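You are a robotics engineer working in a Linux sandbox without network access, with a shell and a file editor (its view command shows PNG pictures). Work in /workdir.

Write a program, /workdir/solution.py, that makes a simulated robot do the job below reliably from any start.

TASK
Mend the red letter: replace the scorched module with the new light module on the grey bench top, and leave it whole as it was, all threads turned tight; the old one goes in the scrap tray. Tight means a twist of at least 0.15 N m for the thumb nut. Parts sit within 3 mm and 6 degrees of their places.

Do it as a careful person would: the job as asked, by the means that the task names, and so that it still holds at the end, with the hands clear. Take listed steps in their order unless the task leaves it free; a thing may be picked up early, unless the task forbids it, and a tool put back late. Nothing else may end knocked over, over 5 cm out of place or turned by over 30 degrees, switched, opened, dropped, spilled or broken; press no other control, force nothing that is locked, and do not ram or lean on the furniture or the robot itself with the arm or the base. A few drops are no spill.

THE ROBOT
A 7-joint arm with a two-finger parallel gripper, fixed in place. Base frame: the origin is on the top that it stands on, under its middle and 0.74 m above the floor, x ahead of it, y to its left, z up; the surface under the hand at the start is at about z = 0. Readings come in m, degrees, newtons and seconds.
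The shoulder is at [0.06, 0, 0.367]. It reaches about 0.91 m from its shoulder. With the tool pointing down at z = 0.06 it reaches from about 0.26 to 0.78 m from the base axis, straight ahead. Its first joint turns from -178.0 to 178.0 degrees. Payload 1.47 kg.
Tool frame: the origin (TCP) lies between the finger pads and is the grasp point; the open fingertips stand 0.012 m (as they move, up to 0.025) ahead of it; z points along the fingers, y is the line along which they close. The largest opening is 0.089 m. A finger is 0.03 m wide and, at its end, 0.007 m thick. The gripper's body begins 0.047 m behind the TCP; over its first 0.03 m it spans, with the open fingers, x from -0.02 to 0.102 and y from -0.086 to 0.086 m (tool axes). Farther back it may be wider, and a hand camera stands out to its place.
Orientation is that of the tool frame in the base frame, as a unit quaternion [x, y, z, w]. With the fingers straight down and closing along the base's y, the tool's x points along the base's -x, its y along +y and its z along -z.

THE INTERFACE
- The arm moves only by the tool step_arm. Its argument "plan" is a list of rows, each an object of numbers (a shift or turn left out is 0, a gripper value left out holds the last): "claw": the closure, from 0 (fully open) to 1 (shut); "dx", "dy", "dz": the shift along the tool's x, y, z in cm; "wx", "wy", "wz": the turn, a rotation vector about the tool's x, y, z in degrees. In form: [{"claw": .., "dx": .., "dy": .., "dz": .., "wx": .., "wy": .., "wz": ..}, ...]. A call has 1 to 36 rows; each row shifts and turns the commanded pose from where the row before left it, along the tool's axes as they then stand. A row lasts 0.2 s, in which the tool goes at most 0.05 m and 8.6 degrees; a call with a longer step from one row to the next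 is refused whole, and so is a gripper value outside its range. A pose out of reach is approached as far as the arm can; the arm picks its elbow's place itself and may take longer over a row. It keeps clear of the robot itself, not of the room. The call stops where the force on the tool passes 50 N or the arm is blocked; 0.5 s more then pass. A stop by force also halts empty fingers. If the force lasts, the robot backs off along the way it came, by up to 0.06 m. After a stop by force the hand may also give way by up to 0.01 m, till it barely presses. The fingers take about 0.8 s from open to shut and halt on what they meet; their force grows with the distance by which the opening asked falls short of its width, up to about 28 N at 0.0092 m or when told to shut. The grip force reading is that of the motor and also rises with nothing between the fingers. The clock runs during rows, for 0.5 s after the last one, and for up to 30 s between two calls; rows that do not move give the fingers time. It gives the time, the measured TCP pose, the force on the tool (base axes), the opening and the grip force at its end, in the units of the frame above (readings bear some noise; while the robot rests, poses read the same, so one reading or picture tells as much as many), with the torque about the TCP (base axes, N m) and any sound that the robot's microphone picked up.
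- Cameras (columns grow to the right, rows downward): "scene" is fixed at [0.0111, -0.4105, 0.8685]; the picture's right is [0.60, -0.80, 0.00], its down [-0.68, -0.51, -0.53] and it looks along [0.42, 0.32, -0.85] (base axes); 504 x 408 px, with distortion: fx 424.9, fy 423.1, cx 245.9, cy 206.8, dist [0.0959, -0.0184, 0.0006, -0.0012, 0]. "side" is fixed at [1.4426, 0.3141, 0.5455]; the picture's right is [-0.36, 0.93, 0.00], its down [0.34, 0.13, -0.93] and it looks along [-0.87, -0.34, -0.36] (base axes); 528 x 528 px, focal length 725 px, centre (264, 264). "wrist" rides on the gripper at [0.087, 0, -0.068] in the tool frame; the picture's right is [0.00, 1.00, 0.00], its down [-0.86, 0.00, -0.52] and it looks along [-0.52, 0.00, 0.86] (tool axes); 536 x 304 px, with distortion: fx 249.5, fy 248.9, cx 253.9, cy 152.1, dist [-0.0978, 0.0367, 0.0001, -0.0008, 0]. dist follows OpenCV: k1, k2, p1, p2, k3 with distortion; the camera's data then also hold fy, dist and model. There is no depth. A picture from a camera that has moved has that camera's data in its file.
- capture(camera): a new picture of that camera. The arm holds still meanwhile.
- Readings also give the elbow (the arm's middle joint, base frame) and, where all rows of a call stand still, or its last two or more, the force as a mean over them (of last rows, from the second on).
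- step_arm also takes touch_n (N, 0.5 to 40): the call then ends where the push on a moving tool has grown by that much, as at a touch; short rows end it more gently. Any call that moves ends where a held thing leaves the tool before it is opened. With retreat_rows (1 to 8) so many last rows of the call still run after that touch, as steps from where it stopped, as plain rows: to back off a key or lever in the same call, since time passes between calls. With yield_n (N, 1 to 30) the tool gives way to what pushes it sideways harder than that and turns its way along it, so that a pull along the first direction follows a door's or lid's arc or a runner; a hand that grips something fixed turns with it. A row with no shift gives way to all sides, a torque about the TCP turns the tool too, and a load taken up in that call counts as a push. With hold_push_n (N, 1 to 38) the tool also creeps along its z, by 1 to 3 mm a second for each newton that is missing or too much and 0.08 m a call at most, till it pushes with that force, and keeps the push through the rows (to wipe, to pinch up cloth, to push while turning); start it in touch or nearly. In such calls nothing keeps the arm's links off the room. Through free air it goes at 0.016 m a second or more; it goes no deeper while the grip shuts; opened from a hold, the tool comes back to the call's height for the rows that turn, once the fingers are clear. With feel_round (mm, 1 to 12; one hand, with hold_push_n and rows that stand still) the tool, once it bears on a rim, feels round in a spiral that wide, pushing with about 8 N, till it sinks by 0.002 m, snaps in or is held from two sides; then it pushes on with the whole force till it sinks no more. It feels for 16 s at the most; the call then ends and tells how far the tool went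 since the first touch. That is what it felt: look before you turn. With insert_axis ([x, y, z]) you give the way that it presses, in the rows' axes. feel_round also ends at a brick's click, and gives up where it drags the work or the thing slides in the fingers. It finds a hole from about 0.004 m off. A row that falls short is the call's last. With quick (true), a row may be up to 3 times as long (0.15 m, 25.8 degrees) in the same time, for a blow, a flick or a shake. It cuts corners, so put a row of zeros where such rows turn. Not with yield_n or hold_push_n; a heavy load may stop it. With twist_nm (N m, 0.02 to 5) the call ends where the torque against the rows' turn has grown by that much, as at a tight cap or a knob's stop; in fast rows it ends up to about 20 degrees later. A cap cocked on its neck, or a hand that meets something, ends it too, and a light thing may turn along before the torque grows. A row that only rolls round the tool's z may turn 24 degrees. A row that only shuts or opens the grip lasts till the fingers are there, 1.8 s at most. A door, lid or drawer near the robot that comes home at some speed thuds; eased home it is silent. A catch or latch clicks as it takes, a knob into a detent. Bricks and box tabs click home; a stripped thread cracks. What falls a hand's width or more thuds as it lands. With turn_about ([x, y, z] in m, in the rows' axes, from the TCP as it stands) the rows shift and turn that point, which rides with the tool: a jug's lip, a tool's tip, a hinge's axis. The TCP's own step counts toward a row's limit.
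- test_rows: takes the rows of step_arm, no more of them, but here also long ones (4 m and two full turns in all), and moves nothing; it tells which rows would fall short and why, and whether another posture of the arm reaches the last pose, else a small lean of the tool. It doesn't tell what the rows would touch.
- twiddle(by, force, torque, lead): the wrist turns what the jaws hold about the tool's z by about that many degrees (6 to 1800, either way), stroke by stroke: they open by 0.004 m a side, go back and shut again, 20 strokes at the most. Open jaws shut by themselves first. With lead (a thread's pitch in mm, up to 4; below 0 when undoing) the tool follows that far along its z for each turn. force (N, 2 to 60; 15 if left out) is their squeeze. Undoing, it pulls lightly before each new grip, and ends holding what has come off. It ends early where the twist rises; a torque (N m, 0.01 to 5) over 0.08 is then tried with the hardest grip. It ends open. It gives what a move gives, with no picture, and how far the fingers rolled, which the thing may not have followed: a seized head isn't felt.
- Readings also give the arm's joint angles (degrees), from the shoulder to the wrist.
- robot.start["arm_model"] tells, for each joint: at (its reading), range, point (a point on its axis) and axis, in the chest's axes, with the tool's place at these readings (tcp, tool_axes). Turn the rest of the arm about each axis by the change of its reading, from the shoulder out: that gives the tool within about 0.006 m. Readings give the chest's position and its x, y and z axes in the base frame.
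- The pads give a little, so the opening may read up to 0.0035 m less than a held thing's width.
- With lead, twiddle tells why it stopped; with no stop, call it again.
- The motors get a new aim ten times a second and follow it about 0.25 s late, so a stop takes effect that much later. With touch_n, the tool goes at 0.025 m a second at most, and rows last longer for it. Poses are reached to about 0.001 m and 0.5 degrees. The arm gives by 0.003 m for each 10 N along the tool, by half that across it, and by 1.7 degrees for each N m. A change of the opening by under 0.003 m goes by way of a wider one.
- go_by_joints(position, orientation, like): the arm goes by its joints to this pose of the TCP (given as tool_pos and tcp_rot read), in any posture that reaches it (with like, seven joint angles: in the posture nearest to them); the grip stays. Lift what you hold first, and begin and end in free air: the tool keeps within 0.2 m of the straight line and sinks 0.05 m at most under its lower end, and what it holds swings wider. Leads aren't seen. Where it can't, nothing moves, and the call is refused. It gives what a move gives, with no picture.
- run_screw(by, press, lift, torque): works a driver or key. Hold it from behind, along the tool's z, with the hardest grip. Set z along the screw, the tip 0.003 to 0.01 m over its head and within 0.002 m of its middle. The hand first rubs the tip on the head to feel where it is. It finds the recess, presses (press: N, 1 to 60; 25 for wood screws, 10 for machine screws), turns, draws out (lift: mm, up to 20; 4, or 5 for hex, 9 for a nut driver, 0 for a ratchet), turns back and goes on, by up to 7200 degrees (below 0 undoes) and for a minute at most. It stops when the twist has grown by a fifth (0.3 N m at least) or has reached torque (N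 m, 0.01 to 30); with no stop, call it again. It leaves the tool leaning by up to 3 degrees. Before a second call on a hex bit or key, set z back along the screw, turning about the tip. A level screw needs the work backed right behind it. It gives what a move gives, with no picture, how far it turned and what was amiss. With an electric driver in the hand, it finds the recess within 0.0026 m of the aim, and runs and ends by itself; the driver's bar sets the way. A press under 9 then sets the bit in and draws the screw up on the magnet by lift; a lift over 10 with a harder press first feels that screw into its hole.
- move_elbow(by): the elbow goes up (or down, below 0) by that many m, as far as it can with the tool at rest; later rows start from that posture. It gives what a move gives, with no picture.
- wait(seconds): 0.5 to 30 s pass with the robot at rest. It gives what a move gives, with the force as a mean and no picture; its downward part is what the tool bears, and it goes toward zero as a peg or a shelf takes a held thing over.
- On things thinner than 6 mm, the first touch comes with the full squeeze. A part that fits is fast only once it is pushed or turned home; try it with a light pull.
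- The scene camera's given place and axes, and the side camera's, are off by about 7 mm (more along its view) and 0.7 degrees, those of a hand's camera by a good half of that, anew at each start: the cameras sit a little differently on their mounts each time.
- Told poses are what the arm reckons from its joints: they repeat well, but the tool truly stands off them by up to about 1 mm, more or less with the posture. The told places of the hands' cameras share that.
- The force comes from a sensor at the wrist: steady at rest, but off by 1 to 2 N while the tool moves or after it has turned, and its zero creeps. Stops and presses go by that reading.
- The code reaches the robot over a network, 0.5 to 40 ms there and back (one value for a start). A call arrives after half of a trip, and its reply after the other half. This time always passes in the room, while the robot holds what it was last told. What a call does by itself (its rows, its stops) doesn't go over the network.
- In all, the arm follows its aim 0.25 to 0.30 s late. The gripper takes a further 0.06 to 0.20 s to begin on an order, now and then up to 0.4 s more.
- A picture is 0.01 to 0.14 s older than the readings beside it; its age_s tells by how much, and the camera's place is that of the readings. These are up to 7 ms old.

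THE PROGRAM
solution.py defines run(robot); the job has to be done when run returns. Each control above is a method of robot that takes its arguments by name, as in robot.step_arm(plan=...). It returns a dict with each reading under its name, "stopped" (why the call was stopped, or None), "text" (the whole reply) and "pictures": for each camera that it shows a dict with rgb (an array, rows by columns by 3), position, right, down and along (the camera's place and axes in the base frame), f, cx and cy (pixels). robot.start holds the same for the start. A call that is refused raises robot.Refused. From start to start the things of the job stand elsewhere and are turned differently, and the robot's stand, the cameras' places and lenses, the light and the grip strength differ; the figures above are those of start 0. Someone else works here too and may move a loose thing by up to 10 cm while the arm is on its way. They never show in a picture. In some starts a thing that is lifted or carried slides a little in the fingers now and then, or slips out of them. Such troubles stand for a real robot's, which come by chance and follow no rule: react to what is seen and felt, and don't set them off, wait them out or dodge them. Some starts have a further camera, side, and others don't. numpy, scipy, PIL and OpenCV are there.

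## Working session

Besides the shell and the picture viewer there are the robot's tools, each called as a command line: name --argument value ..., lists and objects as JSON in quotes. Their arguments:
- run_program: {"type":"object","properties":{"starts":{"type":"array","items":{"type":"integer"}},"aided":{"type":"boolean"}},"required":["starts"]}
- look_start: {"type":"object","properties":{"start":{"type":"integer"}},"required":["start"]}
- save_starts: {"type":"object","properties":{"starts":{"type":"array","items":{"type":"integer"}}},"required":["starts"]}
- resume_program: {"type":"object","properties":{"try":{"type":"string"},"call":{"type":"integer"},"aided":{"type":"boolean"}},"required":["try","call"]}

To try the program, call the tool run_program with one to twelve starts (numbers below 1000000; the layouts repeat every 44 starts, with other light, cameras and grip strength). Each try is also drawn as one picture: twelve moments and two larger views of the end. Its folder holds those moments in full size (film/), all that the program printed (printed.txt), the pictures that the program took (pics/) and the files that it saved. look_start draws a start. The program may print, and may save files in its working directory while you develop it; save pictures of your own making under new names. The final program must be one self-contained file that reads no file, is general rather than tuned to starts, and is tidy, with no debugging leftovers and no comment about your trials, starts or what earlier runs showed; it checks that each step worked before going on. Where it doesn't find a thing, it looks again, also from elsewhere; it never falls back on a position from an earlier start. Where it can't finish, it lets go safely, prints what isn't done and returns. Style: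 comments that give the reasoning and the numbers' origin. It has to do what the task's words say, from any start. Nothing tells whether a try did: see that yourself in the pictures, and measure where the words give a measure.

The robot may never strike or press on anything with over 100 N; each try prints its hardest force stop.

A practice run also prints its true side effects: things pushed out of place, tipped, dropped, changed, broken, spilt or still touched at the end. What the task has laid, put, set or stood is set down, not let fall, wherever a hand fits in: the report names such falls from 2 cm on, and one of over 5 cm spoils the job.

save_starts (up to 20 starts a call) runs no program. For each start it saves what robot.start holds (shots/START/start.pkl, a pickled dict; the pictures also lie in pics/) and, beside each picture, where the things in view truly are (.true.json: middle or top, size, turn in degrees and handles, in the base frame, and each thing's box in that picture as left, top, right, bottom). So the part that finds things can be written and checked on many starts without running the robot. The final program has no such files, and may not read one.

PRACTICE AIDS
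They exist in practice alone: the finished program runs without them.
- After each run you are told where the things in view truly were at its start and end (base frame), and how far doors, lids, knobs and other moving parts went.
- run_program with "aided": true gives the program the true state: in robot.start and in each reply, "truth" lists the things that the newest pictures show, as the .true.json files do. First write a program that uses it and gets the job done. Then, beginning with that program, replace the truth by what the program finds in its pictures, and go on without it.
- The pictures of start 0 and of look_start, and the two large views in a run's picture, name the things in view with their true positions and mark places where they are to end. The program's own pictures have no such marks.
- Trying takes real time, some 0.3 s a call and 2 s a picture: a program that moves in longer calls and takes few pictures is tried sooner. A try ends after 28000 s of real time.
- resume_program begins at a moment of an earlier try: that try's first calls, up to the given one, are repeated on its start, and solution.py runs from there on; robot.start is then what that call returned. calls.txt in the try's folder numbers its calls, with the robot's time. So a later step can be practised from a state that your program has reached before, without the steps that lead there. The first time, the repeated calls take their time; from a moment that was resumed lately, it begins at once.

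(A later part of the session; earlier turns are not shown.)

```bash
cd /workdir && cat src/d_search.py src/g_eyes.py
```

```text
# ---------------------------------------------------------------- finding things by colour
# Each measure runs from 0 (no) to 1 (yes) and is a ratio, so that shade doesn't change it.

def redness(rgb):
    """The shell reads 0.55, and about 0.2 where a lamp is mirrored in it."""
    r, g, b = np.moveaxis(rgb, -1, 0)
    return np.interp((r - 2 * g + b) / (r + g + b + 30), (0.03, 0.3), (0, 1))


def yellowness(rgb):
    """Tray, brass and lens read 0.3 to 0.45; the bench under a warm lamp up to 0.06."""
    r, g, b = np.moveaxis(rgb, -1, 0)
    return np.interp((1.4 * g - 0.4 * r - b) / (g + b + 20), (0.1, 0.25), (0, 1))


def brownness(rgb):
    """Scorched plastic is 0.25 warmer than the greys round it, yet neither red nor yellow."""
    warmth = (rgb[..., 0] - rgb[..., 2]) / (rgb[..., 0] + rgb[..., 2] + 20)
    return np.interp(warmth - np.median(warmth), (0.05, 0.15), (0, 1)) * (1 - redness(rgb)) * (1 - yellowness(rgb))


def relief(rgb):
    """The brightness against that of the surroundings, as a logarithm."""
    grey = np.clip(rgb.mean(-1), 0, 255).astype(np.uint8)
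    return np.log((grey + 5.0) / (cv2.medianBlur(grey, 45) + 5.0))


def paleness(rgb):
    return np.interp(relief(rgb), (0.03, 0.25), (0, 1))


def darkness(rgb):
    return np.interp(-relief(rgb), (0.1, 0.4), (0, 1))


class Part:
    """A kind of thing: its edges, its outline and height, and the marks by which it is found from above.

    A mark is a measure that is high inside one outline and low from there out to a second.
    The part looks the same after a turn by period.
    """

    def __init__(self, name, shape, outline, height, period, marks):
        self.name, self.shape, self.height, self.period, self.marks = name, shape, height, period, marks
        self.corners = np.vstack([lifted(outline, 0), lifted(outline, height)])
        self.middle = np.array([0, 0, height / 2])
        self.small = norm(outline).max() < 0.03
        self.cell = 0.002 if self.small else 0.005
        self.radius = max(norm(outer).max() for _, _, outer in marks or [(None, None, outline)])

    def stencil(self, outline, yaw):
        half = int(self.radius / self.cell) + 1
        corners = apply(turn(z=yaw), lifted(outline, 0))[:, :2] / self.cell + half + 0.5
        fine = cv2.fillPoly(np.zeros((8 * half + 4,) * 2, np.float32), [np.int32(4 * corners)], 1)
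        return cv2.resize(fine, None, fx=0.25, fy=0.25, interpolation=cv2.INTER_AREA)

    def search(self, view, centre, half, count=4):
        """The likeliest (score, pose) within half of the centre, for a part that lies at its height."""
        points = level_grid(centre, half, self.cell, centre[2] + self.height)
        colours, seen = view.colours(view.project(points)), view.shows(points)
        evidence = [np.float32(measure(colours) * seen) for measure, _, _ in self.marks]
        yaws = np.arange(0, self.period, np.degrees(1.5 * self.cell / self.radius))
        scores = np.ones((len(yaws), *seen.shape), np.float32)
        for score, yaw in zip(scores, yaws):
            for image, (_, inner, outer) in zip(evidence, self.marks):
                inside = self.stencil(inner, yaw)
                around = np.maximum(self.stencil(outer, yaw) - inside, 0)
                kernel = inside / inside.sum() - around / around.sum()
                np.minimum(score, cv2.filter2D(image, -1, kernel, borderType=cv2.BORDER_REPLICATE), out=score)
        best, found = scores.max(0), []
        while len(found) < count and best.max() > 0.25:
            at = np.unravel_index(best.argmax(), best.shape)
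            found.append((best[at], flat(*points[at][:2], centre[2], yaws[scores[:, at[0], at[1]].argmax()])))
            best[norm(points - points[at]) < self.radius] = 0
        return found


def level_grid(centre, half, cell, z):
    steps = cell * np.arange(-int(half / cell), int(half / cell) + 1)
    x, y = np.meshgrid(centre[0] + steps, centre[1] + steps)
    return np.stack([x, y, np.full_like(x, z)], -1)


MODULE_SURROUND, TRAY_OUTLINE = oblong(0.05, 0.032), oblong(TRAY_LENGTH, TRAY_WIDTH)
LETTER = Part("letter", PLAQUE, rectangle(PLAQUE_X, PLAQUE_Y), PLAQUE_TOP, 360, [])
RED_SHELL = Part("red shell", SHELL, ell(SHELL_WIDTH), SHELL_HEIGHT, 360, [(redness, ell(SHELL_WIDTH), ell(0.12))])
REFLECTOR = Part("reflector plate", PLATE, ell(PLATE_WIDTH), PLATE_HEIGHT, 360,
                 [(paleness, ell(PLATE_WIDTH), ell(0.06))])
LIGHT_MODULE = Part("light module", MODULE, MODULE_OUTLINE, MODULE_HEIGHT, 180,
                    [(paleness, MODULE_OUTLINE, MODULE_SURROUND),
                     (yellowness, circle(0, 0, LENS_RADIUS), MODULE_SURROUND)])
SCORCHED_MODULE = Part("scorched module", MODULE, MODULE_OUTLINE, MODULE_HEIGHT, 180,
                       [(darkness, MODULE_OUTLINE, MODULE_SURROUND)])
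THUMB_NUT = Part("thumb nut", NUT, circle(0, 0, NUT_WIDTH / 2), NUT_HEIGHT, 1,
                 [(yellowness, circle(0, 0, NUT_FACE_RADIUS), circle(0, 0, 0.022))])
SCRAP_TRAY = Part("scrap tray", TRAY, TRAY_OUTLINE, TRAY_HEIGHT, 180, [(yellowness, TRAY_OUTLINE, oblong(0.17, 0.14))])


# ---------------------------------------------------------------- small things that have fallen

def blobs(views, measure, centre, half, solids):
    """Places that have the colour from every side and aren't part of a known solid; the largest first."""
    points = np.stack([level_grid(centre, half, 0.0025, z) for z in np.arange(-0.02, 0.1, 0.004)])
    coloured = []
    for view in views:
        pixels = np.float32(view.project(points)).reshape(len(points), -1, 2)
        coloured.append(cv2.remap(np.float32(measure(view.smooth)), pixels, None, cv2.INTER_LINEAR) > 0.5)
    coloured = np.reshape(coloured, (len(views), *points.shape[:-1]))
    inside = coloured.sum(0) >= 2
    for view, agrees in zip(views, coloured):
        inside[inside] = agrees[inside] | ~view.shows(np.maximum(points[inside], (-9, -9, CRADLE_TOP)), solids)
    labels, count = ndimage.label(inside)
    sizes = np.bincount(labels.ravel())
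    middles = [points[labels == k].mean(0) for k in sorted(range(1, count + 1), key=lambda k: -sizes[k])[:20]
               if sizes[k] > 12]
    return [middle for middle in middles if all(shape.distance(pose, middle) > 0.0035 for shape, pose in solids)]


# How a fallen part is told: the colours that give it away; the measure in which its outline is
# sought, if not in the picture itself; for each way of lying, a shape and the part's pose in that
# shape's frame; and a colour at a height on its axis, which shows which end is which.
Signs = namedtuple("Signs", "colours tint attitudes end_colour end_height")
NUT_DRUM = Drum(NUT_WIDTH / 2, NUT_HEIGHT)
MODULE_FACES = [(Shape(0.002).loop(MODULE_OUTLINE, 0), np.eye(4), shift(z=-MODULE_HEIGHT)),
                (Shape(0.002).loop(oblong(MODULE_LENGTH, MODULE_HEIGHT), 0), np.eye(4),
                 turn(x=90) @ shift(0, -MODULE_WIDTH / 2, -MODULE_HEIGHT / 2))]
SIGNS = {LIGHT_MODULE: Signs((yellowness, paleness), None, MODULE_FACES, yellowness, MODULE_HEIGHT + 0.002),
         SCORCHED_MODULE: Signs((brownness, darkness), None, MODULE_FACES, darkness, MODULE_HEIGHT + 0.002),
         THUMB_NUT: Signs((yellowness,), yellowness,
                          [(NUT_DRUM, turn(x=tip) @ shift(z=-NUT_HEIGHT / 2), np.eye(4)) for tip in (0, 90)],
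                          darkness, 0)}


def fallen_pose(views, part, point, solids):
    """How a small part lies at a point, and the share of its edges that agree."""
    signs = SIGNS[part]
    outlined = [view.tinted(signs.tint) for view in views] if signs.tint else views
    fits = [(*fit(outlined, shape, flat(*point, yaw) @ lying, FREE, 10, solids), within)
            for shape, lying, within in signs.attitudes for yaw in range(0, 180, 20)]
    pose, share, within = max(fits, key=lambda result: result[1])

    def end_shown(pose):
        end = apply(pose, [(0, 0, signs.end_height)])
        facing = [view for view in views if (view.eye - end[0]) @ (end[0] - apply(pose, part.middle)) > 0]
        return sum(view.tinted(signs.end_colour).colours(view.project(end)).mean() for view in facing)

    turned_over = shift(*part.middle) @ turn(x=180) @ shift(*-part.middle)
    return max((pose @ within, pose @ within @ turned_over), key=end_shown), share


# ---------------------------------------------------------------- what is known

class Thing:
    """A part, with its seat: its pose on what carries it (another thing, the arm, or None for the bench)."""

    def __init__(self, part, base=None, seat=None):
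        self.part, self.base, self.seat = part, base, seat

    @property
    def pose(self):
        return self.seat if self.base is None else self.base.pose @ self.seat

    @pose.setter
    def pose(self, pose):
        self.seat = pose if self.base is None else inv(self.base.pose) @ pose

    def hand_to(self, base):
        self.base, self.pose = base, self.pose

    @property
    def upright(self):
        return tilt_of(self.pose) < 2


class Scene:
    """The things of the job, as they were last seen or left."""

    def __init__(self):
        self.letter, self.tray, self.new_module = Thing(LETTER), Thing(SCRAP_TRAY), Thing(LIGHT_MODULE)
        self.modules = [Thing(LIGHT_MODULE, self.letter, flat(x, y, BOARD_TOP, yaw)) for x, y, yaw in CRADLES]
        self.plate = Thing(REFLECTOR, self.letter, shift(z=PLATE_SEAT))
        self.shell = Thing(RED_SHELL, self.letter, shift(z=PLAQUE_TOP))
        self.nuts = [Thing(THUMB_NUT, self.letter, shift(*stud, SHELL_TOP)) for stud in STUDS]
        self.bench = None

    def solids(self, but):
        """The (shape, pose) of all other things whose places are known."""
        things = [self.letter, self.tray, self.new_module, *self.modules, self.plate, self.shell, *self.nuts]
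        return [(thing.part.shape, thing.pose) for thing in things if thing is not but and thing.seat is not None]

    def distance(self, points, but):
        """How far points are from the bench and from all other things."""
        return np.min([points[..., 2], *(shape.distance(pose, points) for shape, pose in self.solids(but))], axis=0)

    def settled(self, thing, pose):
        """A measured pose, made exact if it is within the measuring error of standing level on something."""
        if tilt_of(pose) > (8 if thing.part.small else 1.5):
            return pose
        pose = flat(*pose[:3, 3], yaw_of(pose))
        below = self.distance(apply(raised(pose, 0.003), lifted(thing.part.shape.points[:, :2], 0)), thing).min()
        return raised(pose, 0.003 - below) if 0 < below < 0.006 else pose

    def free_places(self, thing, yaws, margin):
        """The nearest places where the thing lies that far from all else on the bench, within easy reach."""
        outline = lifted(thing.part.shape.points[::3, :2], 0)
        middles = level_grid(self.letter.pose[:3, 3], 0.44, 0.02, 0).reshape(-1, 3)
        found = []
        for yaw in yaws:
            turned = turn(z=yaw_of(thing.pose) + yaw)
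            room = self.bench.at(self.bench.elbow_room, middles[:, None] + apply(turned, outline)).min(1)
            found += [(3 * norm(middle[:2] - thing.pose[:2, 3]) + abs(yaw) / 400, shift(*middle) @ turned)
                      for middle in middles[room > margin] if 0.32 < bearing(middle)[0] < 0.64]
        places = []
        for cost, pose in sorted(found, key=lambda entry: entry[0]):
            if (len(places) < 16 and all(apart(pose, other.seat) > 0.05 for other in places)
                    and all(shape.distance(other, apply(pose, outline)).min() > margin
                            for shape, other in self.solids(thing))):
                places.append(Place(pose, cost))
        return places


# A seat for a held thing, the cost of choosing it, and the roll that the hand is to make there.
Place = namedtuple("Place", "seat cost sweep", defaults=(0, 0))


# ---------------------------------------------------------------- looking

SURVEY_HEIGHT = 0.34
# A true match has 0.8 or more of its edge points on edges, a chance one about 0.4.
AGREES = 0.6
# Someone else may move a thing by 0.1.
MOVED_AT_MOST = 0.14


def best(fits):
    return max(fits, key=lambda result: result[1], default=(None, 0))


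class Eyes:
    """Finds the things and keeps the scene up to date."""

    def __init__(self, arm, scene):
        self.arm, self.scene = arm, scene
        self.fixed = [camera for camera in arm.robot.start["pictures"] if camera != "wrist"]
        self.overview = []

    def look_down(self, point, z, roll=None, aside=0.0):
        """A wrist picture from over a point, or as near as the arm has room.

        The roll counts from the camera facing away from the arm's axis; without one, any will do.
        """
        radius, direction = bearing(point)
        yaws = yaw_of(self.arm.pose) + np.arange(0, 360, 45) if roll is None else [direction + roll]
        frame = flat(*SHOULDER[:2], z, direction)
        self.arm.go([([down(*apply(frame, (np.clip(radius, 0.24, 0.62) + out, aside, 0)), yaw)], 10 * abs(out))
                     for yaw in yaws for out in (0, 0.05, -0.07)])
        return self.arm.look()

    def look_round(self, point, z, out):
        """Wrist pictures of a point from four sides, with the tool that far out from it."""
        views = []
        for yaw in bearing(point)[1] + np.array([-135, -45, 45, 135]) * np.sign(self.arm.joints[6] + 1e-3):
            try:
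                self.arm.go([([down(*point[:2], z + up, yaw + more) @ shift(x=share * out)],
                              abs(more) / 30 + 1 - share + 20 * up)
                             for more in (0, -25, 25) for share in (1, 0) for up in (0, 0.06)], TOO_TIGHT / 2)
            except OutOfReach:
                continue
            views.append(self.arm.look())
        return views

    def letter_candidates(self):
        """Places that may be the letter: from the start's pictures, then from further round the robot."""
        views = [View(picture) for picture in self.arm.robot.start["pictures"].values()]
        for direction in (0, -50, 50, -90, 90, None):
            found = [hit for view in views for hit in RED_SHELL.search(view, (0.3, 0, PLAQUE_TOP), 0.75, 2)]
            yield from (pose for score, pose in sorted(found, key=lambda hit: -hit[0]) if score > 0.42)
            if direction is not None:
                point = apply(flat(*SHOULDER[:2], 0, direction), (0.38, 0, 0))
                views = [self.look_down(point, SURVEY_HEIGHT), *map(self.arm.look, self.fixed)]

    def survey(self):
        """Find the letter, map the bench, and learn how the wrist camera sits."""
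        self.arm.move(at_least(self.arm.pose, SURVEY_HEIGHT))
        for guess in self.letter_candidates():
            for _ in range(3):
                view = self.look_down(guess[:3, 3], SURVEY_HEIGHT)
                pose, share = best(fit([view], SHELL, hit) for _, hit in RED_SHELL.search(view, guess[:3, 3], 0.35, 2))
                if share < AGREES:
                    break
                if self.calibrate_on(pose):
                    return
        raise Trouble("the red letter wasn't found")

    def take_overview(self):
        self.overview = [self.look_down(self.scene.letter.pose[:3, 3], SURVEY_HEIGHT, roll)
                         for roll in (-135, -45, 45, 135)]

    def map_bench(self):
        self.scene.bench = Bench(self.overview, self.scene.letter.pose)
        self.arm.room = self.scene.bench.distance

    def calibrate_on(self, shell):
        """Come closer by stages, so that each stage's guess is within a few pixels."""
        letter = self.scene.letter
        letter.pose = at_height(shell, 0)
        self.take_overview()
        views, before = list(self.overview), self.arm.mount
        for z, stations in ((SURVEY_HEIGHT, ()), (0.19, ((120, 0.07), (40, -0.08), (-40, 0.08), (-120, -0.07))),
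                            (0.12, ((-100, 0), (0, 0), (100, 0)))):
            views += [self.look_down(letter.pose[:3, 3], z, *station) for station in stations]
            self.arm.mount, (shell, letter.pose) = calibrate(views, [(SHELL, shell), (PLAQUE, letter.pose)],
                                                             self.arm.mount)
            if min(fit([view], SHELL, shell, FIXED, 2)[1] for view in views) < 0.4:
                # The views don't agree: the letter has been moved meanwhile.
                self.arm.mount = before
                return False
            self.map_bench()
        return True

    def confirm(self, view, thing):
        """Measure an upright thing that should be within a few mm of its known place; tells whether it is."""
        part, near, solids = thing.part, thing.pose, self.scene.solids(thing)
        pose, share = fit([view], part.shape, near, LEVEL, 8, solids)
        if share < 0.8:
            pose, share = best([(pose, share), *(fit([view], part.shape, shift(x, y) @ near, LEVEL, 6, solids)
                                                 for x, y in circle(0, 0, 0.003, 6))])
        if share > AGREES:
            thing.pose = pose
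        return share > AGREES

    def sight_letter(self):
        """Measure the plaque anew: it lies loose, and creeps by a few mm when it is worked on."""
        scene, letter = self.scene, self.scene.letter
        # Without its covers, the pale circuit board passes for the plate.
        part, seat = next(((thing.part, thing.seat[2, 3]) for thing in (scene.shell, scene.plate)
                           if thing.base is letter), (REFLECTOR, BOARD_TOP - PLATE_HEIGHT))
        for z, roll in ((0.17, None), (SURVEY_HEIGHT, 45), (0.17, 0), (SURVEY_HEIGHT, -45), (0.17, -60)):
            known = letter.pose
            view = self.look_down(known[:3, 3], z, roll)
            hits = [fit([view], part.shape, hit)[0] for _, hit in part.search(view, raised(known, seat)[:3, 3], 0.3)
                    if apart(hit, known) < MOVED_AT_MOST]
            pose, share = best(fit([view], PLAQUE, at_height(guess, 0), others=[
                (shape, guess @ inv(at_height(known, guess[2, 3])) @ place) for shape, place in scene.solids(letter)])
                for guess in [known, *hits])
            if share > AGREES:
                letter.pose = pose
                if z < SURVEY_HEIGHT and apart(pose, known) < 0.02:
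                    return view
        raise Trouble("the letter is no longer found")

    def bench_views(self):
        """Ever more pictures of the bench: those at hand, new ones, and then from other places."""
        yield self.overview
        self.take_overview()
        yield self.overview + [self.arm.look(camera) for camera in self.fixed]
        for point in self.places_round(self.scene.letter.pose[:3, 3], 0.25):
            yield self.look_round(point, 0.25, 0)

    def places_round(self, middle, radius):
        bench = self.scene.bench
        return [point for point in lifted(circle(*middle[:2], radius, 6), 0) if bench.at(bench.inside_tall, point) < 0]

    def find_on_bench(self, thing):
        """Find a thing that stands upright somewhere on the bench."""
        part, letter, bench = thing.part, self.scene.letter.pose, self.scene.bench
        for views in self.bench_views():
            hits = [hit for view in views for hit in part.search(view, letter[:3, 3], 0.55, 6)]
            tried = []
            for _, guess in sorted(hits, key=lambda hit: -hit[0]):
                # The leaflet shows the parts too, and the letter has modules of its own.
                place = guess[:3, 3]
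                if (bench.at(bench.inside_tall, place) > 0.01 or PLAQUE.distance(letter, place) < 0.005
                        or any(apart(guess, other) < 0.03 for other in tried) or len(tried) > 3):
                    continue
                tried.append(guess)
                try:
                    view = self.look_down(place, 0.15)
                except OutOfReach:
                    continue
                pose, share = best(fit([view], part.shape, hit, LEVEL, 8, self.scene.solids(thing))
                                   for _, hit in part.search(view, place, 0.04 + 2 * part.radius)
                                   if apart(hit, guess) < 0.04)
                if share > AGREES:
                    thing.base, thing.seat = None, pose
                    return
        raise Trouble(f"the {part.name} wasn't found")

    def poses_of_large(self, thing, point):
        """Fits for a large thing round a point, perhaps lying tilted on top of others."""
        views, part = self.look_round(point, 0.3, 0), thing.part
        hits = [(*hit, view) for view in views for z in (0, 0.025, 0.05)
                for hit in part.search(view, (*point[:2], z), 0.3, 2) if apart(hit[1], shift(*point)) < 0.2]
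        # One view gives the outline its place in the picture; all of them then give its height and tilt.
        guesses = [fit([view], part.shape, hit, FREE, 10)[0] for _, hit, view in sorted(hits, key=lambda h: -h[0])[:12]]
        yield best(fit(views, part.shape, guess, FREE, 14) for guess in guesses)

    def poses_of_small(self, thing, point):
        """Fits for a small thing round a point, lying any way up: one for each place that has its colour."""
        views, solids, bench, tried = self.look_round(point, 0.2, 0.03), self.scene.solids(thing), self.scene.bench, []
        for measure in SIGNS[thing.part].colours:
            for place in blobs(views, measure, point, 0.16, solids)[:3] if len(views) > 1 else []:
                if bench.at(bench.inside_tall, place) < 0.01 and all(norm(place - other) > 0.005 for other in tried):
                    tried.append(place)
                    close = self.look_round(place, TRAVEL_HEIGHT, 0.05)
                    yield fallen_pose(close if len(close) > 2 else close + views, thing.part, place, solids)

    def find_loose(self, thing):
        """Find a thing that has fallen or been moved: first round its last place, then further off."""
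        if thing.part.small:
            # The close looks go between the fingers; no other thing is held while a small one is sought.
            self.arm.move(at_least(self.arm.pose, TRAVEL_HEIGHT))
            self.arm.open_to(FULL_GAP)
        last = thing.pose[:3, 3]
        for point in [last, *self.places_round(last, 0.18)]:
            for pose, share in (self.poses_of_small if thing.part.small else self.poses_of_large)(thing, point):
                if share > AGREES:
                    thing.base, thing.seat = None, self.scene.settled(thing, pose)
                    return
        raise Trouble(f"the {thing.part.name} is no longer found")

    def find_again(self, thing):
        """Find a thing that isn't where it was known; the letter may have been moved with it."""
        letter, known = self.scene.letter, thing.pose
        if letter in (thing, thing.base):
            self.sight_letter()
        if thing is not letter and apart(thing.pose, known) < 0.003:
            self.find_loose(thing)
```

```bash
cd /workdir && cat src/h_hand.py
```

```text
# ---------------------------------------------------------------- grips

# The tool's pose in a part's frame, the width held, the cost of choosing it, and the roll to be made there.
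Grip = namedtuple("Grip", "pose width cost sweep", defaults=(0, 0))
# The fingers come down this much wider than what they are to hold.
LEEWAY = 0.014
# The look before a grip is taken from this far back, where the fingers don't hide the thing.
HOVER = 0.04
# Leans about the closing line. Leaning towards the camera (above 0), the camera soon meets the bench.
LEANS = (-50, -40, -28, -16, 0, 16, 28)
# Between flat fingers a thing can slide along the tool's x and z, and turn about its y.
IN_FINGERS = (0.01, 0.0005, 0.005, 0.5, 10, 0.5)


def upright_grip(x, y, tips, yaw, width, cost=0.0, sweep=0):
    """A grip from above, with the fingertips that high over the part's underside."""
    return Grip(down(x, y, tips + tip_reach(width), yaw), width, cost, sweep)


def ell_grips(tips, width):
    """Across the stem, beside the centre of mass; best with the camera over the foot, where it sees corners."""
    return [upright_grip(-0.048, -0.023 + along, tips, yaw, width, cost + 100 * abs(along))
            for yaw, cost in ((270, 0), (90, 3)) for along in (0, 0.03, 0.06)]


def strokes():
    """The rolls at which a stroke on a nut may begin, with its length and the cost of a short one."""
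    return [(roll, sweep, 360 / sweep - 2) for roll in range(0, 360, 30) for sweep in (180, 120, 60)]


# The cradles' brackets stand 4 mm high under the fingertips. The plate is so thin that the tips
# go down to its underside.
GRIPS = {THUMB_NUT: [upright_grip(0, 0, 0.003, yaw, NUT_WIDTH) for yaw in range(0, 360, 30)],
         RED_SHELL: ell_grips(0.012, SHELL_WIDTH),
         REFLECTOR: ell_grips(-0.0003, PLATE_WIDTH),
         SCORCHED_MODULE: [upright_grip(0, 0, 0.0053, yaw, MODULE_WIDTH) for yaw in (0, 180)],
         LIGHT_MODULE: [upright_grip(0, 0, 0.0048, yaw, MODULE_WIDTH) for yaw in (0, 180)]}
UNDOING_GRIPS = [upright_grip(0, 0, 0.003, roll, NUT_WIDTH, cost, -sweep) for roll, sweep, cost in strokes()]


def leaning_grips(thing, to_right):
    """Grips for a small thing that lies tipped over, or where the hand can't get straight above it.

    If it is to be righted, those cost least from which another lean brings it nearest to upright.
    """
    pose, grips = thing.pose, []
    corners, middle = apply(pose, thing.part.corners), apply(pose, thing.part.middle)
    # The fingers lie flat on it at quarter turns from its most level axis.
    axis = pose[:3, 2] if abs(pose[2, 2]) < 0.5 else pose[:3, 0]
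    for yaw in range(0, 360, 15):
        for lean in LEANS[1:]:
            # The tips pass its middle by 3.5 mm. Leaning, they hold it near their lower corner.
            tool = (down(*middle, np.degrees(np.arctan2(axis[1], axis[0])) + yaw) @ turn(y=lean)
                    @ shift(0.009 * np.sign(lean), 0, 0.0035 - tip_reach(MODULE_WIDTH)))
            left = min(tilt_of(down(0, 0, 0, 0) @ turn(y=other) @ inv(tool) @ pose) for other in LEANS)
            cost = abs(lean) / 40 + (yaw % 90 > 0) + to_right * max(left - 15, 0) / 10
            grips.append(Grip(inv(pose) @ tool, np.ptp(corners @ tool[:3, 1]), cost))
    return grips


def hand_probes(gap):
    """Balls that must stay clear of the things: fine ones over the fingertips, coarse ones for the rest."""
    x, y, z = np.meshgrid(np.linspace(-0.015, 0.015, 7), np.outer((-1, 1), gap / 2 + np.array([0, 0.004, 0.008])),
                          tip_reach(gap) - np.array([0, 0.008, 0.016, 0.03]))
    return np.vstack([np.column_stack([x.ravel(), y.ravel(), z.ravel(), 0 * z.ravel()]), hand_balls(gap)[4:]])


def visit(end, back, sweep):
    """The tool's poses when it comes from back to end, rolls by sweep and leaves again."""
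    rolled = [end @ turn(z=part * sweep) for part in (0.5, 1)] if sweep else []
    return [back, end, *rolled, *(raised(pose, HOVER) for pose in rolled[1:])]


def spiral(spacing, count):
    """Points that cover a disc evenly from its middle outwards (the sunflower pattern)."""
    k = np.arange(count)
    return 0.6 * spacing * np.sqrt(k)[:, None] * np.column_stack([np.cos(2.4 * k), np.sin(2.4 * k)])


# ---------------------------------------------------------------- picking and placing

class Hand:
    """Picks things up and sets them down. The seat of a held thing is its pose in the tool's frame."""

    def __init__(self, arm, eyes, scene):
        self.arm, self.eyes, self.scene = arm, eyes, scene
        self.thing = None

    def fits_in(self, tool, thing, gap):
        """Whether the hand is clear of all else there; the tips may just graze what the thing lies on."""
        probes = hand_probes(gap)
        return (self.scene.distance(apply(tool, probes[:, :3]), thing) - probes[:, 3]).min() > -0.0012

    def grasp(self, thing, grips, limit=TOO_TIGHT):
        """Shut the fingers on the thing with the best of the grips. Gives that grip, or None if it missed."""
        grips = [grip for grip in grips if self.fits_in(thing.pose @ grip.pose, thing, grip.width + LEEWAY)]
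        if not grips:
            raise OutOfReach(f"the fingers have no room beside the {thing.part.name}")
        self.arm.open_to(min(grip.width for grip in grips) + LEEWAY)
        ends = [thing.pose @ grip.pose for grip in grips]
        grip = grips[self.arm.go([(visit(end, end @ shift(z=-HOVER), grip.sweep), grip.cost)
                                  for end, grip in zip(ends, grips)], limit)]
        self.arm.open_to(grip.width + LEEWAY)
        # It may have been moved while the arm was on its way.
        if not thing.upright or self.eyes.confirm(self.arm.look(), thing):
            end = thing.pose @ grip.pose
            self.arm.move_exactly(end @ shift(z=0.005 - HOVER))
            if not self.arm.feel(end, 4, 0.004) or norm(change(self.arm.pose, end)[0]) < 0.0025:
                self.arm.open_to(0)
                # A module gripped askew may turn between the fingers until it lies flat on them.
                if (MODULE_HEIGHT if thing.part.small else grip.width) - 0.004 < self.arm.gap < grip.width + 0.004:
                    return grip
                self.arm.open_to(grip.width + LEEWAY)
            self.arm.move(end @ shift(z=-HOVER))
        self.eyes.find_again(thing)
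        return None

    def take_over(self, thing):
        self.thing = thing
        thing.hand_to(self.arm)
        if not thing.part.small:
            middles = lifted(np.vstack([np.array(CRADLES)[:, :2], STUDS]), thing.part.height / 2)
            self.arm.load = np.column_stack([apply(thing.seat, middles), [SHELL_WIDTH / 2] * len(middles)])

    def pick(self, thing, grips, limit=TOO_TIGHT):
        """Grasp the thing and lift it; tells whether that worked."""
        if self.grasp(thing, grips, limit) is None:
            return False
        # See how it lies in the shut fingers, while it still rests at its known height.
        if thing.upright:
            self.eyes.confirm(self.arm.look(), thing)
        self.take_over(thing)
        # Slowly, since shell and plate ride up their studs.
        self.arm.move(raised(self.arm.pose, HOVER), step=0.005)
        return True

    def check_hold(self):
        """See that the thing is still held, and how it lies now. Gives the picture."""
        thing = self.thing
        if self.arm.gap < MODULE_HEIGHT - 0.004:
            raise Lost(f"the {thing.part.name} slipped out of the fingers")
        view, tool = self.arm.look(), self.arm.pose
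        # The small parts' tilt can't be measured in one picture.
        slack = np.array(IN_FINGERS) * (1, 1, 1, 1, 0.05 if thing.part.small else 1, 1)
        pose, share = fit([view], thing.part.shape, thing.pose, slack, 6, axes=tool[:3, :3])
        if share < 0.75:
            slid = [tool @ shift(x, 0, z + 0.02) @ turn(y=tip) @ shift(z=-0.02) @ thing.seat
                    for x in (-0.008, -0.004, 0, 0.004, 0.008) for z in (0, 0.005)
                    for tip in ((0,) if thing.part.small else (-12, -6, 0, 6, 12))]
            pose, share = best([(pose, share), *(fit([view], thing.part.shape, guess, slack, 10, axes=tool[:3, :3])
                                                 for guess in slid)])
        # A small part's distance is measured no better than this, so less is no sign of sliding.
        if share > AGREES and (not thing.part.small or norm(change(thing.pose, pose)[0]) > 0.0018):
            thing.pose = pose
        return view

    def tool_for(self, pose):
        """The tool's pose that brings the held thing to this one."""
        return pose @ inv(self.thing.seat)

    def height_over(self, pose):
        """How high the gripped spot of the held thing still is over where it belongs."""
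        return self.arm.pose[2, 3] - self.tool_for(pose)[2, 3]

    def bring(self, base, places, above):
        """Carry the held thing that far above the best of the places on the base. Gives that place."""
        sure = base is None
        for _ in range(4):
            ends = [self.tool_for(Thing(None, base, place.seat).pose) for place in places]
            place = places[self.arm.go([(visit(end, raised(end, above), place.sweep), place.cost)
                                        for end, place in zip(ends, places)])]
            view = self.check_hold()
            # The base may have been moved while the arm was on its way.
            if sure or self.eyes.confirm(view, base):
                return place
            known = base.pose
            self.eyes.find_again(base)
            sure = apart(base.pose, known) < 0.003
        raise Trouble(f"the {base.part.name} doesn't stay in place")

    def set_down(self, base, places):
        """Set the held thing down by touch, on another of the places if something is in the way."""
        while places:
            place = self.bring(base, places, 0.03)
            pose = Thing(None, base, place.seat).pose
            end = self.tool_for(pose)
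            self.arm.move(raised(end, 0.03))
            if not self.arm.feel(raised(end, 0.005), 3, 0.004):
                self.arm.feel(raised(self.arm.pose, -0.012), 2, 0.001)
            if self.height_over(pose) < 0.008:
                return self.release(base, pose)
            self.arm.move(raised(end, 0.035))
            places = [other for other in places if apart(other.seat, place.seat) > self.thing.part.radius]
        raise Trouble(f"there is no free place for the {self.thing.part.name}")

    def insert(self, seat, mouth, home, spacing):
        """Lower the held thing into a seat on the letter whose mouth is that high over it; tells whether it is in.

        The play is no wider than the arm's steps, so where the thing lands on the rim,
        it is lifted and tried a little to the side. Under the height home it is in.
        """
        letter, clear = self.scene.letter, mouth + 0.003
        pose = letter.pose @ seat
        self.arm.move(at_height(self.tool_for(pose), self.arm.pose[2, 3]))
        if self.arm.feel(raised(self.tool_for(pose), clear), 4, 0.004) and self.height_over(pose) > clear + 0.004:
            return False
        for offset in spiral(spacing, 16):
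            pose = letter.pose @ seat
            self.arm.move_exactly(raised(shift(*offset) @ self.tool_for(pose), clear))
            for force in (2, 3, 3, 3):
                before = self.height_over(pose)
                self.arm.feel(raised(self.arm.pose, -before - 0.002), force, 0.001 if mouth < 0.01 else 0.002)
                if self.height_over(pose) < home:
                    return True
                # Friction on the studs also stops it, but then it has made headway.
                if self.height_over(pose) > min(before, mouth) - 0.001:
                    break
            self.arm.move(raised(self.arm.pose, clear - self.height_over(pose)), step=0.005)
            self.eyes.confirm(self.check_hold(), letter)
        return False

    def forget(self):
        """The held thing is on its own from here."""
        if self.thing is not None:
            self.thing.hand_to(None)
        self.thing, self.arm.load = None, np.zeros((0, 4))

    def release(self, base, pose):
        """Let go of the thing at that pose on the base, back off, and see that it lies there."""
        thing = self.thing
        self.forget()
        thing.base, thing.pose = base, pose
        self.back_off()
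        view = self.arm.look()
        if base is not None:
            self.eyes.confirm(view, base)
        if not (thing.upright and self.eyes.confirm(view, thing)):
            self.eyes.find_loose(thing)
            thing.hand_to(base)

    def back_off(self):
        self.arm.open_to(self.arm.gap + LEEWAY)
        self.arm.move(self.arm.pose @ shift(z=-HOVER), step=0.015)

    def let_go(self):
        """Give up safely: lower what is held until it rests on something, and leave it there."""
        if self.thing is not None:
            self.arm.feel(at_height(self.arm.pose, 0.02), 3, 0.004)
        self.forget()
        self.back_off()
```

```bash
cd /workdir && cat src/i_job.py; ls dev; cat dev/build.sh dev/wrap.py dev/main.py dev/lg.sh dev/lq.sh dev/ed.py
```

```text
# ---------------------------------------------------------------- the job

# The nut is bored out over its first 3 mm, so it rides on the stud's end at this height.
# From there it takes 6 turns of 1 mm pitch to reach the shell.
NUT_LEAD_IN, PITCH = 0.003, 0.001
NUT_FREE = STUD_TOP - NUT_LEAD_IN
THREAD = 360 * (NUT_FREE - SHELL_TOP) / PITCH
# 0.15 N m is asked, and the reading may be off by 0.03. A weak grip may slip before the first figure.
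TWISTS = (0.24, 0.21, 0.18)
# Free places on the plaque, clear of the fingers that grip shell and plate.
NUT_RESTS = ((0.065, 0.085), (0.065, 0.025), (0.025, 0.060), (0.025, 0.100))
# The task allows 3 mm and 6 degrees; a little is kept back for the error of measuring.
SEAT_SHIFT, SEAT_TURN = 0.0026, 5
ATTEMPTS = 6


def roll_rows(angle, per_row=ROW_ROLL):
    count = int(np.ceil(abs(angle) / per_row))
    return [{"wz": float(angle / count)} for _ in range(count)]


class Job:
    def __init__(self, robot):
        self.arm, self.scene = Arm(robot), Scene()
        self.eyes = Eyes(self.arm, self.scene)
        self.hand = Hand(self.arm, self.eyes, self.scene)
        self.letter, self.cradle = self.scene.letter, None

    def steps(self):
        scene = self.scene
        return [("find the letter", self.eyes.survey),
                ("take off the first thumb nut", partial(self.take_off_nut, scene.nuts[0])),
                ("take off the second thumb nut", partial(self.take_off_nut, scene.nuts[1])),
                ("take off the shell", self.take_off_shell),
                ("take off the reflector plate", self.take_off_plate),
                ("put the scorched module in the scrap tray", self.scrap_old_module),
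                ("fit the new module", self.fit_new_module),
                ("put back the reflector plate", self.put_back_plate),
                ("put back the shell", self.put_back_shell),
                ("screw the first thumb nut tight", partial(self.put_back_nut, scene.nuts[0], STUDS[0])),
                ("screw the second thumb nut tight", partial(self.put_back_nut, scene.nuts[1], STUDS[1])),
                ("check the finished letter", self.check_letter)]

    # ------------------------------------------------------------ moving a thing, whatever befalls it

    def transfer(self, thing, put):
        """Pick the thing up and call put, until that tells that it lies as it should."""
        for _ in range(ATTEMPTS):
            try:
                if (self.hand.thing is thing or self.fetch(thing)) and put():
                    return
            except Lost:
                self.hand.forget()
                self.arm.move(at_least(self.arm.pose, 0.17))
                self.eyes.find_loose(thing)
        raise Trouble(f"the {thing.part.name} couldn't be brought to its place")

    def fetch(self, thing):
        """Get the thing into the hand, upright and in its proper grip; tells whether that worked."""
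        for _ in range(ATTEMPTS):
            if thing.part is THUMB_NUT and self.on_stud(thing):
                if self.unscrew(thing):
                    return True
                continue
            try:
                if tilt_of(thing.pose) < (2 if thing.part.small else 30):
                    if self.hand.pick(thing, GRIPS[thing.part], TOO_TIGHT / 2 if thing.part.small else TOO_TIGHT):
                        return True
                    continue
            except OutOfReach:
                pass
            if not thing.part.small:
                raise Trouble(f"the {thing.part.name} lies where it can't be gripped")
            scrap = thing.part is SCORCHED_MODULE
            if self.hand.pick(thing, leaning_grips(thing, not scrap)):
                if scrap:
                    return True
                self.stand_in_the_open(thing)
        return False

    def stand_in_the_open(self, thing):
        """Set the held thing on the bare bench as upright as the hand can lean; it topples the rest of the way."""
        held = min((down(0, 0, 0, 0) @ turn(y=lean) @ thing.seat for lean in LEANS), key=tilt_of)
        spots = self.scene.free_places(thing, [0], 0.06) or self.scene.free_places(thing, [0], 0.03)
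        places = [Place(spot.seat @ turn(z=yaw) @ self.resting(thing, held), spot.cost)
                  for spot in spots[:6] for yaw in range(0, 360, 30)]
        self.hand.set_down(None, [place for place in places
                                  if self.hand.fits_in(raised(self.hand.tool_for(place.seat), 0.003), thing, 0.05)])

    @staticmethod
    def resting(thing, pose):
        """The same attitude, with the thing's middle over the origin and its lowest corner on the ground."""
        return shift(*-apply(pose, thing.part.middle)[:2], -apply(pose, thing.part.corners)[:, 2].min()) @ pose

    def seat(self, thing, seats, above, mouth, spacing):
        """Put the held thing into one of its seats on the letter; tells whether it then sits right."""
        seat = self.hand.bring(self.letter, [Place(seat) for seat in seats], above).seat
        if not self.hand.insert(seat, mouth, 0.002, spacing):
            return False
        self.hand.release(self.letter, self.letter.pose @ seat)
        return self.sits(thing, seat)

    @staticmethod
    def sits(thing, seat):
        step, rotation = change(thing.seat, seat)
        return norm(step) < SEAT_SHIFT and norm(rotation) < SEAT_TURN

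    # ------------------------------------------------------------ the thumb nuts

    def on_stud(self, nut):
        seat = inv(self.letter.pose) @ nut.pose
        return (tilt_of(seat) < 45 and seat[2, 3] > SHELL_TOP - 0.003
                and min(apart(seat, shift(*stud)) for stud in STUDS) < 0.004)

    def new_grip(self, angle):
        """Let go of the nut, roll back by that angle and grip it again."""
        self.arm.run_rows([opening(NUT_WIDTH + 0.008), *roll_rows(angle), opening(0)])

    def unscrew(self, nut):
        """Turn a nut off its stud and hold it just above; tells whether it could be gripped.

        The first stroke is a half one: gripped anew across it, the nut is centred both ways.
        """
        nut.pose = flat(*nut.pose[:3, 3], yaw_of(nut.pose))
        grip = self.hand.grasp(nut, UNDOING_GRIPS)
        if grip is None:
            return False
        angle, to_go = grip.sweep / 2, 360 * (NUT_FREE - nut.pose[2, 3]) / PITCH
        while to_go > -THREAD / 2:
            # The hand rises after the nut, never before it, so that it presses the loose plaque down.
            rise = PITCH * np.clip(to_go, 0, -angle) / 360
            self.arm.run_rows([*roll_rows(angle), {"dz": float(-100 * rise)}])
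            nut.pose, to_go = raised(nut.pose, rise), to_go + angle
            if to_go < -120:
                # The letter weighs more than this pull.
                low = self.arm.pose
                if not self.arm.feel(raised(low, 0.006), 3, 0.001):
                    nut.pose = self.arm.pose @ inv(grip.pose)
                    self.hand.take_over(nut)
                    return True
                self.arm.move(low)
            self.new_grip(-angle)
            angle = grip.sweep
        raise Trouble("the thumb nut doesn't come off")

    def screw_down(self, sweep):
        """Turn the held nut down its stud; tells whether it went all the way."""
        angle, turned, early_stops = sweep / 2, 0, 0
        while turned < 2 * THREAD and early_stops < 2:
            sink, first = PITCH * np.clip(THREAD - turned, 0, angle) / 360, yaw_of(self.arm.pose)
            # A stop comes late, so the last turn is made slowly.
            rows = [{"dz": float(100 * sink)}, *roll_rows(angle, ROW_ROLL if turned < THREAD - 400 else 10)]
            stopped = self.arm.run_rows(rows, twist_nm=0.1)
            if stopped:
                angle = wrap(first - yaw_of(self.arm.pose) - 90) + 90
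            self.new_grip(-angle)
            angle, turned = sweep, turned + angle
            if stopped and turned > THREAD - 540:
                return True
            # Stiff so early, it is cocked on the thread and must not be forced.
            early_stops = early_stops + 1 if stopped else 0
        return False

    def tighten(self, sweep):
        angle = min(sweep, 105)
        for twist in TWISTS:
            if self.arm.run_rows(roll_rows(angle, 3), twist_nm=twist):
                return
            self.new_grip(-angle)
        raise Trouble("the fingers slip on the thumb nut before it is tight")

    def take_off_nut(self, nut):
        def put():
            rests = [flat(x, y, PLAQUE_TOP, yaw) for x, y in NUT_RESTS for yaw in range(0, 360, 45)]
            self.hand.set_down(self.letter, [Place(rest) for rest in rests if all(
                apart(self.letter.pose @ rest, other.pose) > 0.05 for other in self.scene.nuts if other is not nut)])
            return nut.upright

        self.eyes.sight_letter()
        self.transfer(nut, put)

    def put_back_nut(self, nut, stud):
        def put():
            place = self.hand.bring(self.letter, [Place(flat(*stud, NUT_FREE, roll), cost, sweep)
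                                                  for roll, sweep, cost in strokes()], 0.025)
            if not self.hand.insert(place.seat, NUT_LEAD_IN, NUT_LEAD_IN / 2, 0.001):
                return False
            down_home = self.screw_down(place.sweep)
            if down_home:
                self.tighten(place.sweep)
            seat = shift(*stud, SHELL_TOP if down_home else NUT_FREE)
            self.hand.release(self.letter, self.letter.pose @ seat)
            return down_home and norm(change(nut.seat, seat)[0]) < SEAT_SHIFT

        self.eyes.sight_letter()
        self.transfer(nut, put)

    # ------------------------------------------------------------ shell, plate and modules

    def take_off_shell(self):
        def put():
            self.hand.set_down(None, places)
            return shell.upright

        shell, yaws = self.scene.shell, range(-180, 180, 30)
        self.eyes.take_overview()
        self.eyes.sight_letter()
        self.eyes.map_bench()
        # The margin leaves room for the fingers beside the shell and beside the new module.
        places = self.scene.free_places(shell, yaws, 0.04) or self.scene.free_places(shell, yaws, 0.022)
        self.transfer(shell, put)

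    def take_off_plate(self):
        def put():
            self.hand.set_down(self.scene.shell, [Place(shift(z=SHELL_HEIGHT))])
            return self.scene.plate.upright

        self.eyes.sight_letter()
        self.transfer(self.scene.plate, put)

    def find_scorched(self):
        view = self.eyes.sight_letter()
        top = lifted(np.vstack([oblong(0.03, 0.014), oblong(0.012, 0.014)]), MODULE_HEIGHT)
        shades = [np.median(view.colours(view.project(apply(module.pose, top)))) for module in self.scene.modules]
        if min(shades) > 0.6 * np.median(shades):
            raise Trouble("no module looks scorched")
        old = self.scene.modules[np.argmin(shades)]
        old.part, self.cradle = SCORCHED_MODULE, old.seat
        return old

    def scrap_old_module(self):
        def put():
            lying = self.resting(old, old.pose)
            self.hand.set_down(tray, [Place(flat(0, 0, TRAY_FLOOR, yaw) @ lying) for yaw in range(0, 360, 30)])
            return apart(old.pose, tray.pose) < TRAY_WIDTH / 2 - MODULE_LENGTH / 2

        tray = self.scene.tray
        self.eyes.find_on_bench(tray)
        old = self.find_scorched()
        self.transfer(old, put)

    def fit_new_module(self):
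        module, seats = self.scene.new_module, [self.cradle, self.cradle @ turn(z=180)]
        self.eyes.find_on_bench(module)
        self.transfer(module, partial(self.seat, module, seats, 0.025, CRADLE_TOP - BOARD_TOP, 0.001))

    def put_back_plate(self):
        plate, mouth = self.scene.plate, STUD_TOP - PLATE_SEAT
        self.eyes.sight_letter()
        self.transfer(plate, partial(self.seat, plate, [shift(z=PLATE_SEAT)], mouth + 0.008, mouth, 0.0015))

    def put_back_shell(self):
        # The studs meet the holes in its top when it is 0.014 over the plaque.
        shell, above = self.scene.shell, STUD_TOP - PLAQUE_TOP + 0.008
        self.eyes.sight_letter()
        self.transfer(shell, partial(self.seat, shell, [shift(z=PLAQUE_TOP)], above, 0.014, 0.0015))

    def check_letter(self):
        view, scene = self.eyes.sight_letter(), self.scene
        seats = [(0, 0, PLAQUE_TOP), *((*stud, SHELL_TOP) for stud in STUDS)]
        for thing, seat in zip([scene.shell, *scene.nuts], seats):
            if not self.eyes.confirm(view, thing) or norm(thing.seat[:3, 3] - seat) > 0.003:
                raise Trouble(f"a {thing.part.name} isn't seen in its place")


def run(robot):
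    job = Job(robot)
    steps = job.steps()
    for done, (_, step) in enumerate(steps):
        try:
            step()
        except (Trouble, robot.Refused) as trouble:
            print(f"Stopped, because {trouble}. Not done: {'; '.join(name for name, _ in steps[done:])}.")
            try:
                job.hand.let_go()
            except (Trouble, robot.Refused) as further:
                print(f"The hand couldn't be drawn back, because {further}.")
            return
    print("The letter is mended.")
balls.py
base0.py
build.sh
ed.py
k.py
lg.sh
list.py
list.txt
list2.py
lq.sh
m.png
m0.png
m1.png
m2.png
m3.png
main.py
meas.py
mont.py
q1.py
q2.py
q3.py
q4.py
q5.py
q6.py
q7.py
q8.py
rect.py
t1.py
t2.py
t3.py
t4.py
t5.py
t6.py
t7.py
t8.py
view.py
vis.py
wrap.py
#!/bin/bash
# build.sh [extra dev files]: dev build with logging;  build.sh final: tidy build
cd /workdir
if [ "$1" = final ]; then cat src/[a-z]_*.py > solution.py; else cat src/[a-z]_*.py "$@" dev/wrap.py dev/main.py > solution.py; fi
python -c "import ast;ast.parse(open('solution.py').read())" && wc -l solution.py

# ================= dev only
import pickle, time as _time, builtins as _b, traceback as _tb
np.set_printoptions(precision=2, suppress=True, linewidth=200)
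_T0=_time.time(); _LOG=open('log.txt','w')
def log(*a): _b.print('%.0f'%(_time.time()-_T0),*a,file=_LOG,flush=True)
def ps(T): return 'None' if T is None else '(%.1f %.1f %.1f y%.1f t%.1f)'%(*(T[:3,3]*1000),yaw_of(T),min(tilt_of(T),180-tilt_of(T)))
class Spy:
    def __init__(s,r): s.r=r; s.start=r.start; s.Refused=r.Refused; s.n=0; s.truth=r.start.get('truth'); s.last=r.start
    def __getattr__(s,name):
        def call(**kw):
            try: o=getattr(s.r,name)(**kw)
            except s.Refused as e: log('REFUSED',name,str(e)[:300]); raise
            s.n+=1
            if o.get('truth'): s.truth=o['truth']
            if name=='capture':
                d=dict(o['pictures'][kw['camera']]); d.update(truth=o.get('truth'),tool_p=s.last['tool_pos'],tool_R=Rotation.from_quat(s.last['tcp_rot']).as_matrix(),gap=s.last['finger_gap'],cam=kw['camera'])
                pickle.dump(d,open('s_%04d.pkl'%s.n,'wb')); log('#%d cap'%s.n,kw['camera']); return o
            a={k:v for k,v in kw.items() if k not in('plan','orientation','position','like')}
            if 'plan' in kw: a['n']=len(kw['plan'])
            x={k:v for k,v in o.items() if v and k not in ('text','truth','pictures','chest position','chest axes','elbow','joint angles','tcp_rot',"joints allow a turn about the tool's z of",'clock','tool_pos','ft_force','mean force','wrist_torque','finger_gap','finger_force') and not k.startswith('stopped in')}
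            if 'tool_pos' in o and name!='test_rows':
                s.last=o; T=shift(*o['tool_pos']); T[:3,:3]=Rotation.from_quat(o['tcp_rot']).as_matrix()
                log('#%d'%s.n,name[:4],' '.join('%s=%s'%kv for kv in a.items()),'t%.0f'%o['clock'],ps(T),'F',o.get('mean force',o['ft_force']),'T',o['wrist_torque'],'g%.1f/%.0f'%(o['finger_gap']*1e3,o['finger_force']),'q',[int(round(q)) for q in o['joint angles']],str(x).replace('the commanded pose now lies on the row','')[:110] if x else '')
            else: log('#%d'%s.n,name,a,str(x)[:400])
            return o
        return call
    def true(s,name):
        return [flat(t['centre'][0],t['centre'][1],t['foot_top_z'][0],t['yaw']) for t in s.truth if t['name']==name and 'centre' in t]
    def tr(s,*names):
        for t in s.truth or []:
            if 'centre' in t and any(n in t['name'] for n in names): log('   T',t['name'],t['centre'],t['yaw'],t['tilt'],t['foot_top_z'])
_fit=fit; _Q=0
def fit(views,shape,guess,*a,**k):
    p,q=_fit(views,shape,guess,*a,**k); _Q or log('   fit',[n for n,v in globals().items() if v is shape],ps(guess),'->',ps(p),'%.2f'%q); return p,q
def _trace(cls,name,fmt=None):
    f=getattr(cls,name)
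    def g(self,*a,**k):
        if fmt is None: log('>>',name,*[x.part.name+ps(x.pose if x.seat is not None else None) if hasattr(x,'part') else x.name for x in a if hasattr(x,'part') or hasattr(x,'name')])
        t=_time.time(); r=f(self,*a,**k)
        if fmt is not None: log('  ',name,fmt(self,a,r),'%.1fs'%(_time.time()-t))
        return r
    setattr(cls,name,g)
_trace(Arm,'plan_rows',lambda s,a,r:'n%d cost %.2f worst %.2f opt %s'%(len(a[0]),*r[:3]))
_trace(Arm,'plan_joints',lambda s,a,r:'cost %.2f worst %.2f opt %d h %.2f %s'%(*r[:3],a[2],np.round(r[4])))
_trace(Part,'search',lambda s,a,r:s.name+' '+' '.join('%.2f%s'%(x,ps(p)) for x,p in r[:3]))
_cal=calibrate
def calibrate(*a):
    m,p=_cal(*a); log('   mount',m[:3,3]*1e3,change(np.eye(4),m)[1],*map(ps,p)); pickle.dump(m,open('mount.pkl','wb')); return m,p
for _c in (Job,Hand,Eyes):
    for _n in [n for n,v in vars(_c).items() if type(v).__name__=='function' and not n.startswith('_') and n not in ('on_stud','height_over','look_down','fits_in','tool_for','steps','new_grip','confirm','back_off','forget','take_over','places_round')]: _trace(_c,_n)
_run=run
def print(*a): log('PRINT',*a); _b.print(*a)
_blobs=blobs
def blobs(v,m,*a):
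    r=_blobs(v,m,*a); log('   blobs',m.__name__,*[np.round(x*1e3) for x in r[:6]]); return r
_fp=fallen_pose
def fallen_pose(v,part,point,solids):
    global _Q; _Q=1; r=_fp(v,part,point,solids); _Q=0; log('   fallen',part.name,np.round(point*1e3),ps(r[0]),'tilt %.0f share %.2f'%(tilt_of(r[0]),r[1])); return r
_fl=Eyes.find_loose
def _fl2(s,thing):
    pickle.dump(([([n for n,v in globals().items() if v is sh][0],p) for sh,p in s.scene.solids(thing)],thing.part.name,thing.pose),open('loose_%04d.pkl'%s.arm.robot.n,'wb'))
    _fl(s,thing); log('   FOUND',thing.part.name,ps(thing.pose),'tilt %.0f'%tilt_of(thing.pose),'mid',apply(thing.pose,thing.part.middle)*1e3); s.arm.robot.tr(thing.part.name.replace('red ',''))
Eyes.find_loose=_fl2
def run(robot):
    try: _run(globals().get('Spy2',Spy)(robot))
    except Exception: log(_tb.format_exc()); _b.print(_tb.format_exc()[-300:])
    log('END')
#!/bin/bash
# lg.sh run from to : compact log
sed -e "s/{'stopped': .stopped in row \([0-9]*\): the force on the tool changed.*/STOP\1/" -e "s/{'stopped': .stopped in row \([0-9]*\): the \(torque\|twist\).*/TWIST\1/" -e 's/ q \[[^]]*\]//' -e 's/, /,/g' -e 's/^[0-9]* //' runs/$1/log.txt | grep -v "cap wrist\|^  File\|^      *[~^]" | awk -v a="$2" -v b="$3" '/^#[0-9]+/{n=substr($1,2)+0} n>=a && n<=b' | cut -c1-${4:-170}
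#!/bin/bash
# lq.sh run n : last n lines, with joints, without forces
sed -e "s/{'stopped': .stopped in row \([0-9]*\): the force on the tool changed.*/STOP\1/" -e 's/ F \[[^]]*\] T \[[^]]*\]//' -e 's/, /,/g' -e 's/^[0-9]* //' -e 's/  */ /g' -e 's/; the commanded.*//' runs/$1/log.txt | grep -v "cap wrist\|^ File\|^ *[~^]\|PRINT\|^END\|^ fit\|^ search" | awk -v a="${3:-0}" -v b="${4:-9999}" '/^#[0-9]+/{n=substr($1,2)+0} n>=a && n<=b' | tail -n $2 | cut -c1-230
def sub(f,a,b):
    f='/workdir/'+f; s=open(f).read(); assert s.count(a)==1,(f,a,s.count(a)); open(f,'w').write(s.replace(a,b))
def between(f,a,b,new):
    f='/workdir/'+f; s=open(f).read(); i=s.index(a); j=s.index(b,i) if b else len(s); open(f,'w').write(s[:i]+new+s[j:])
```

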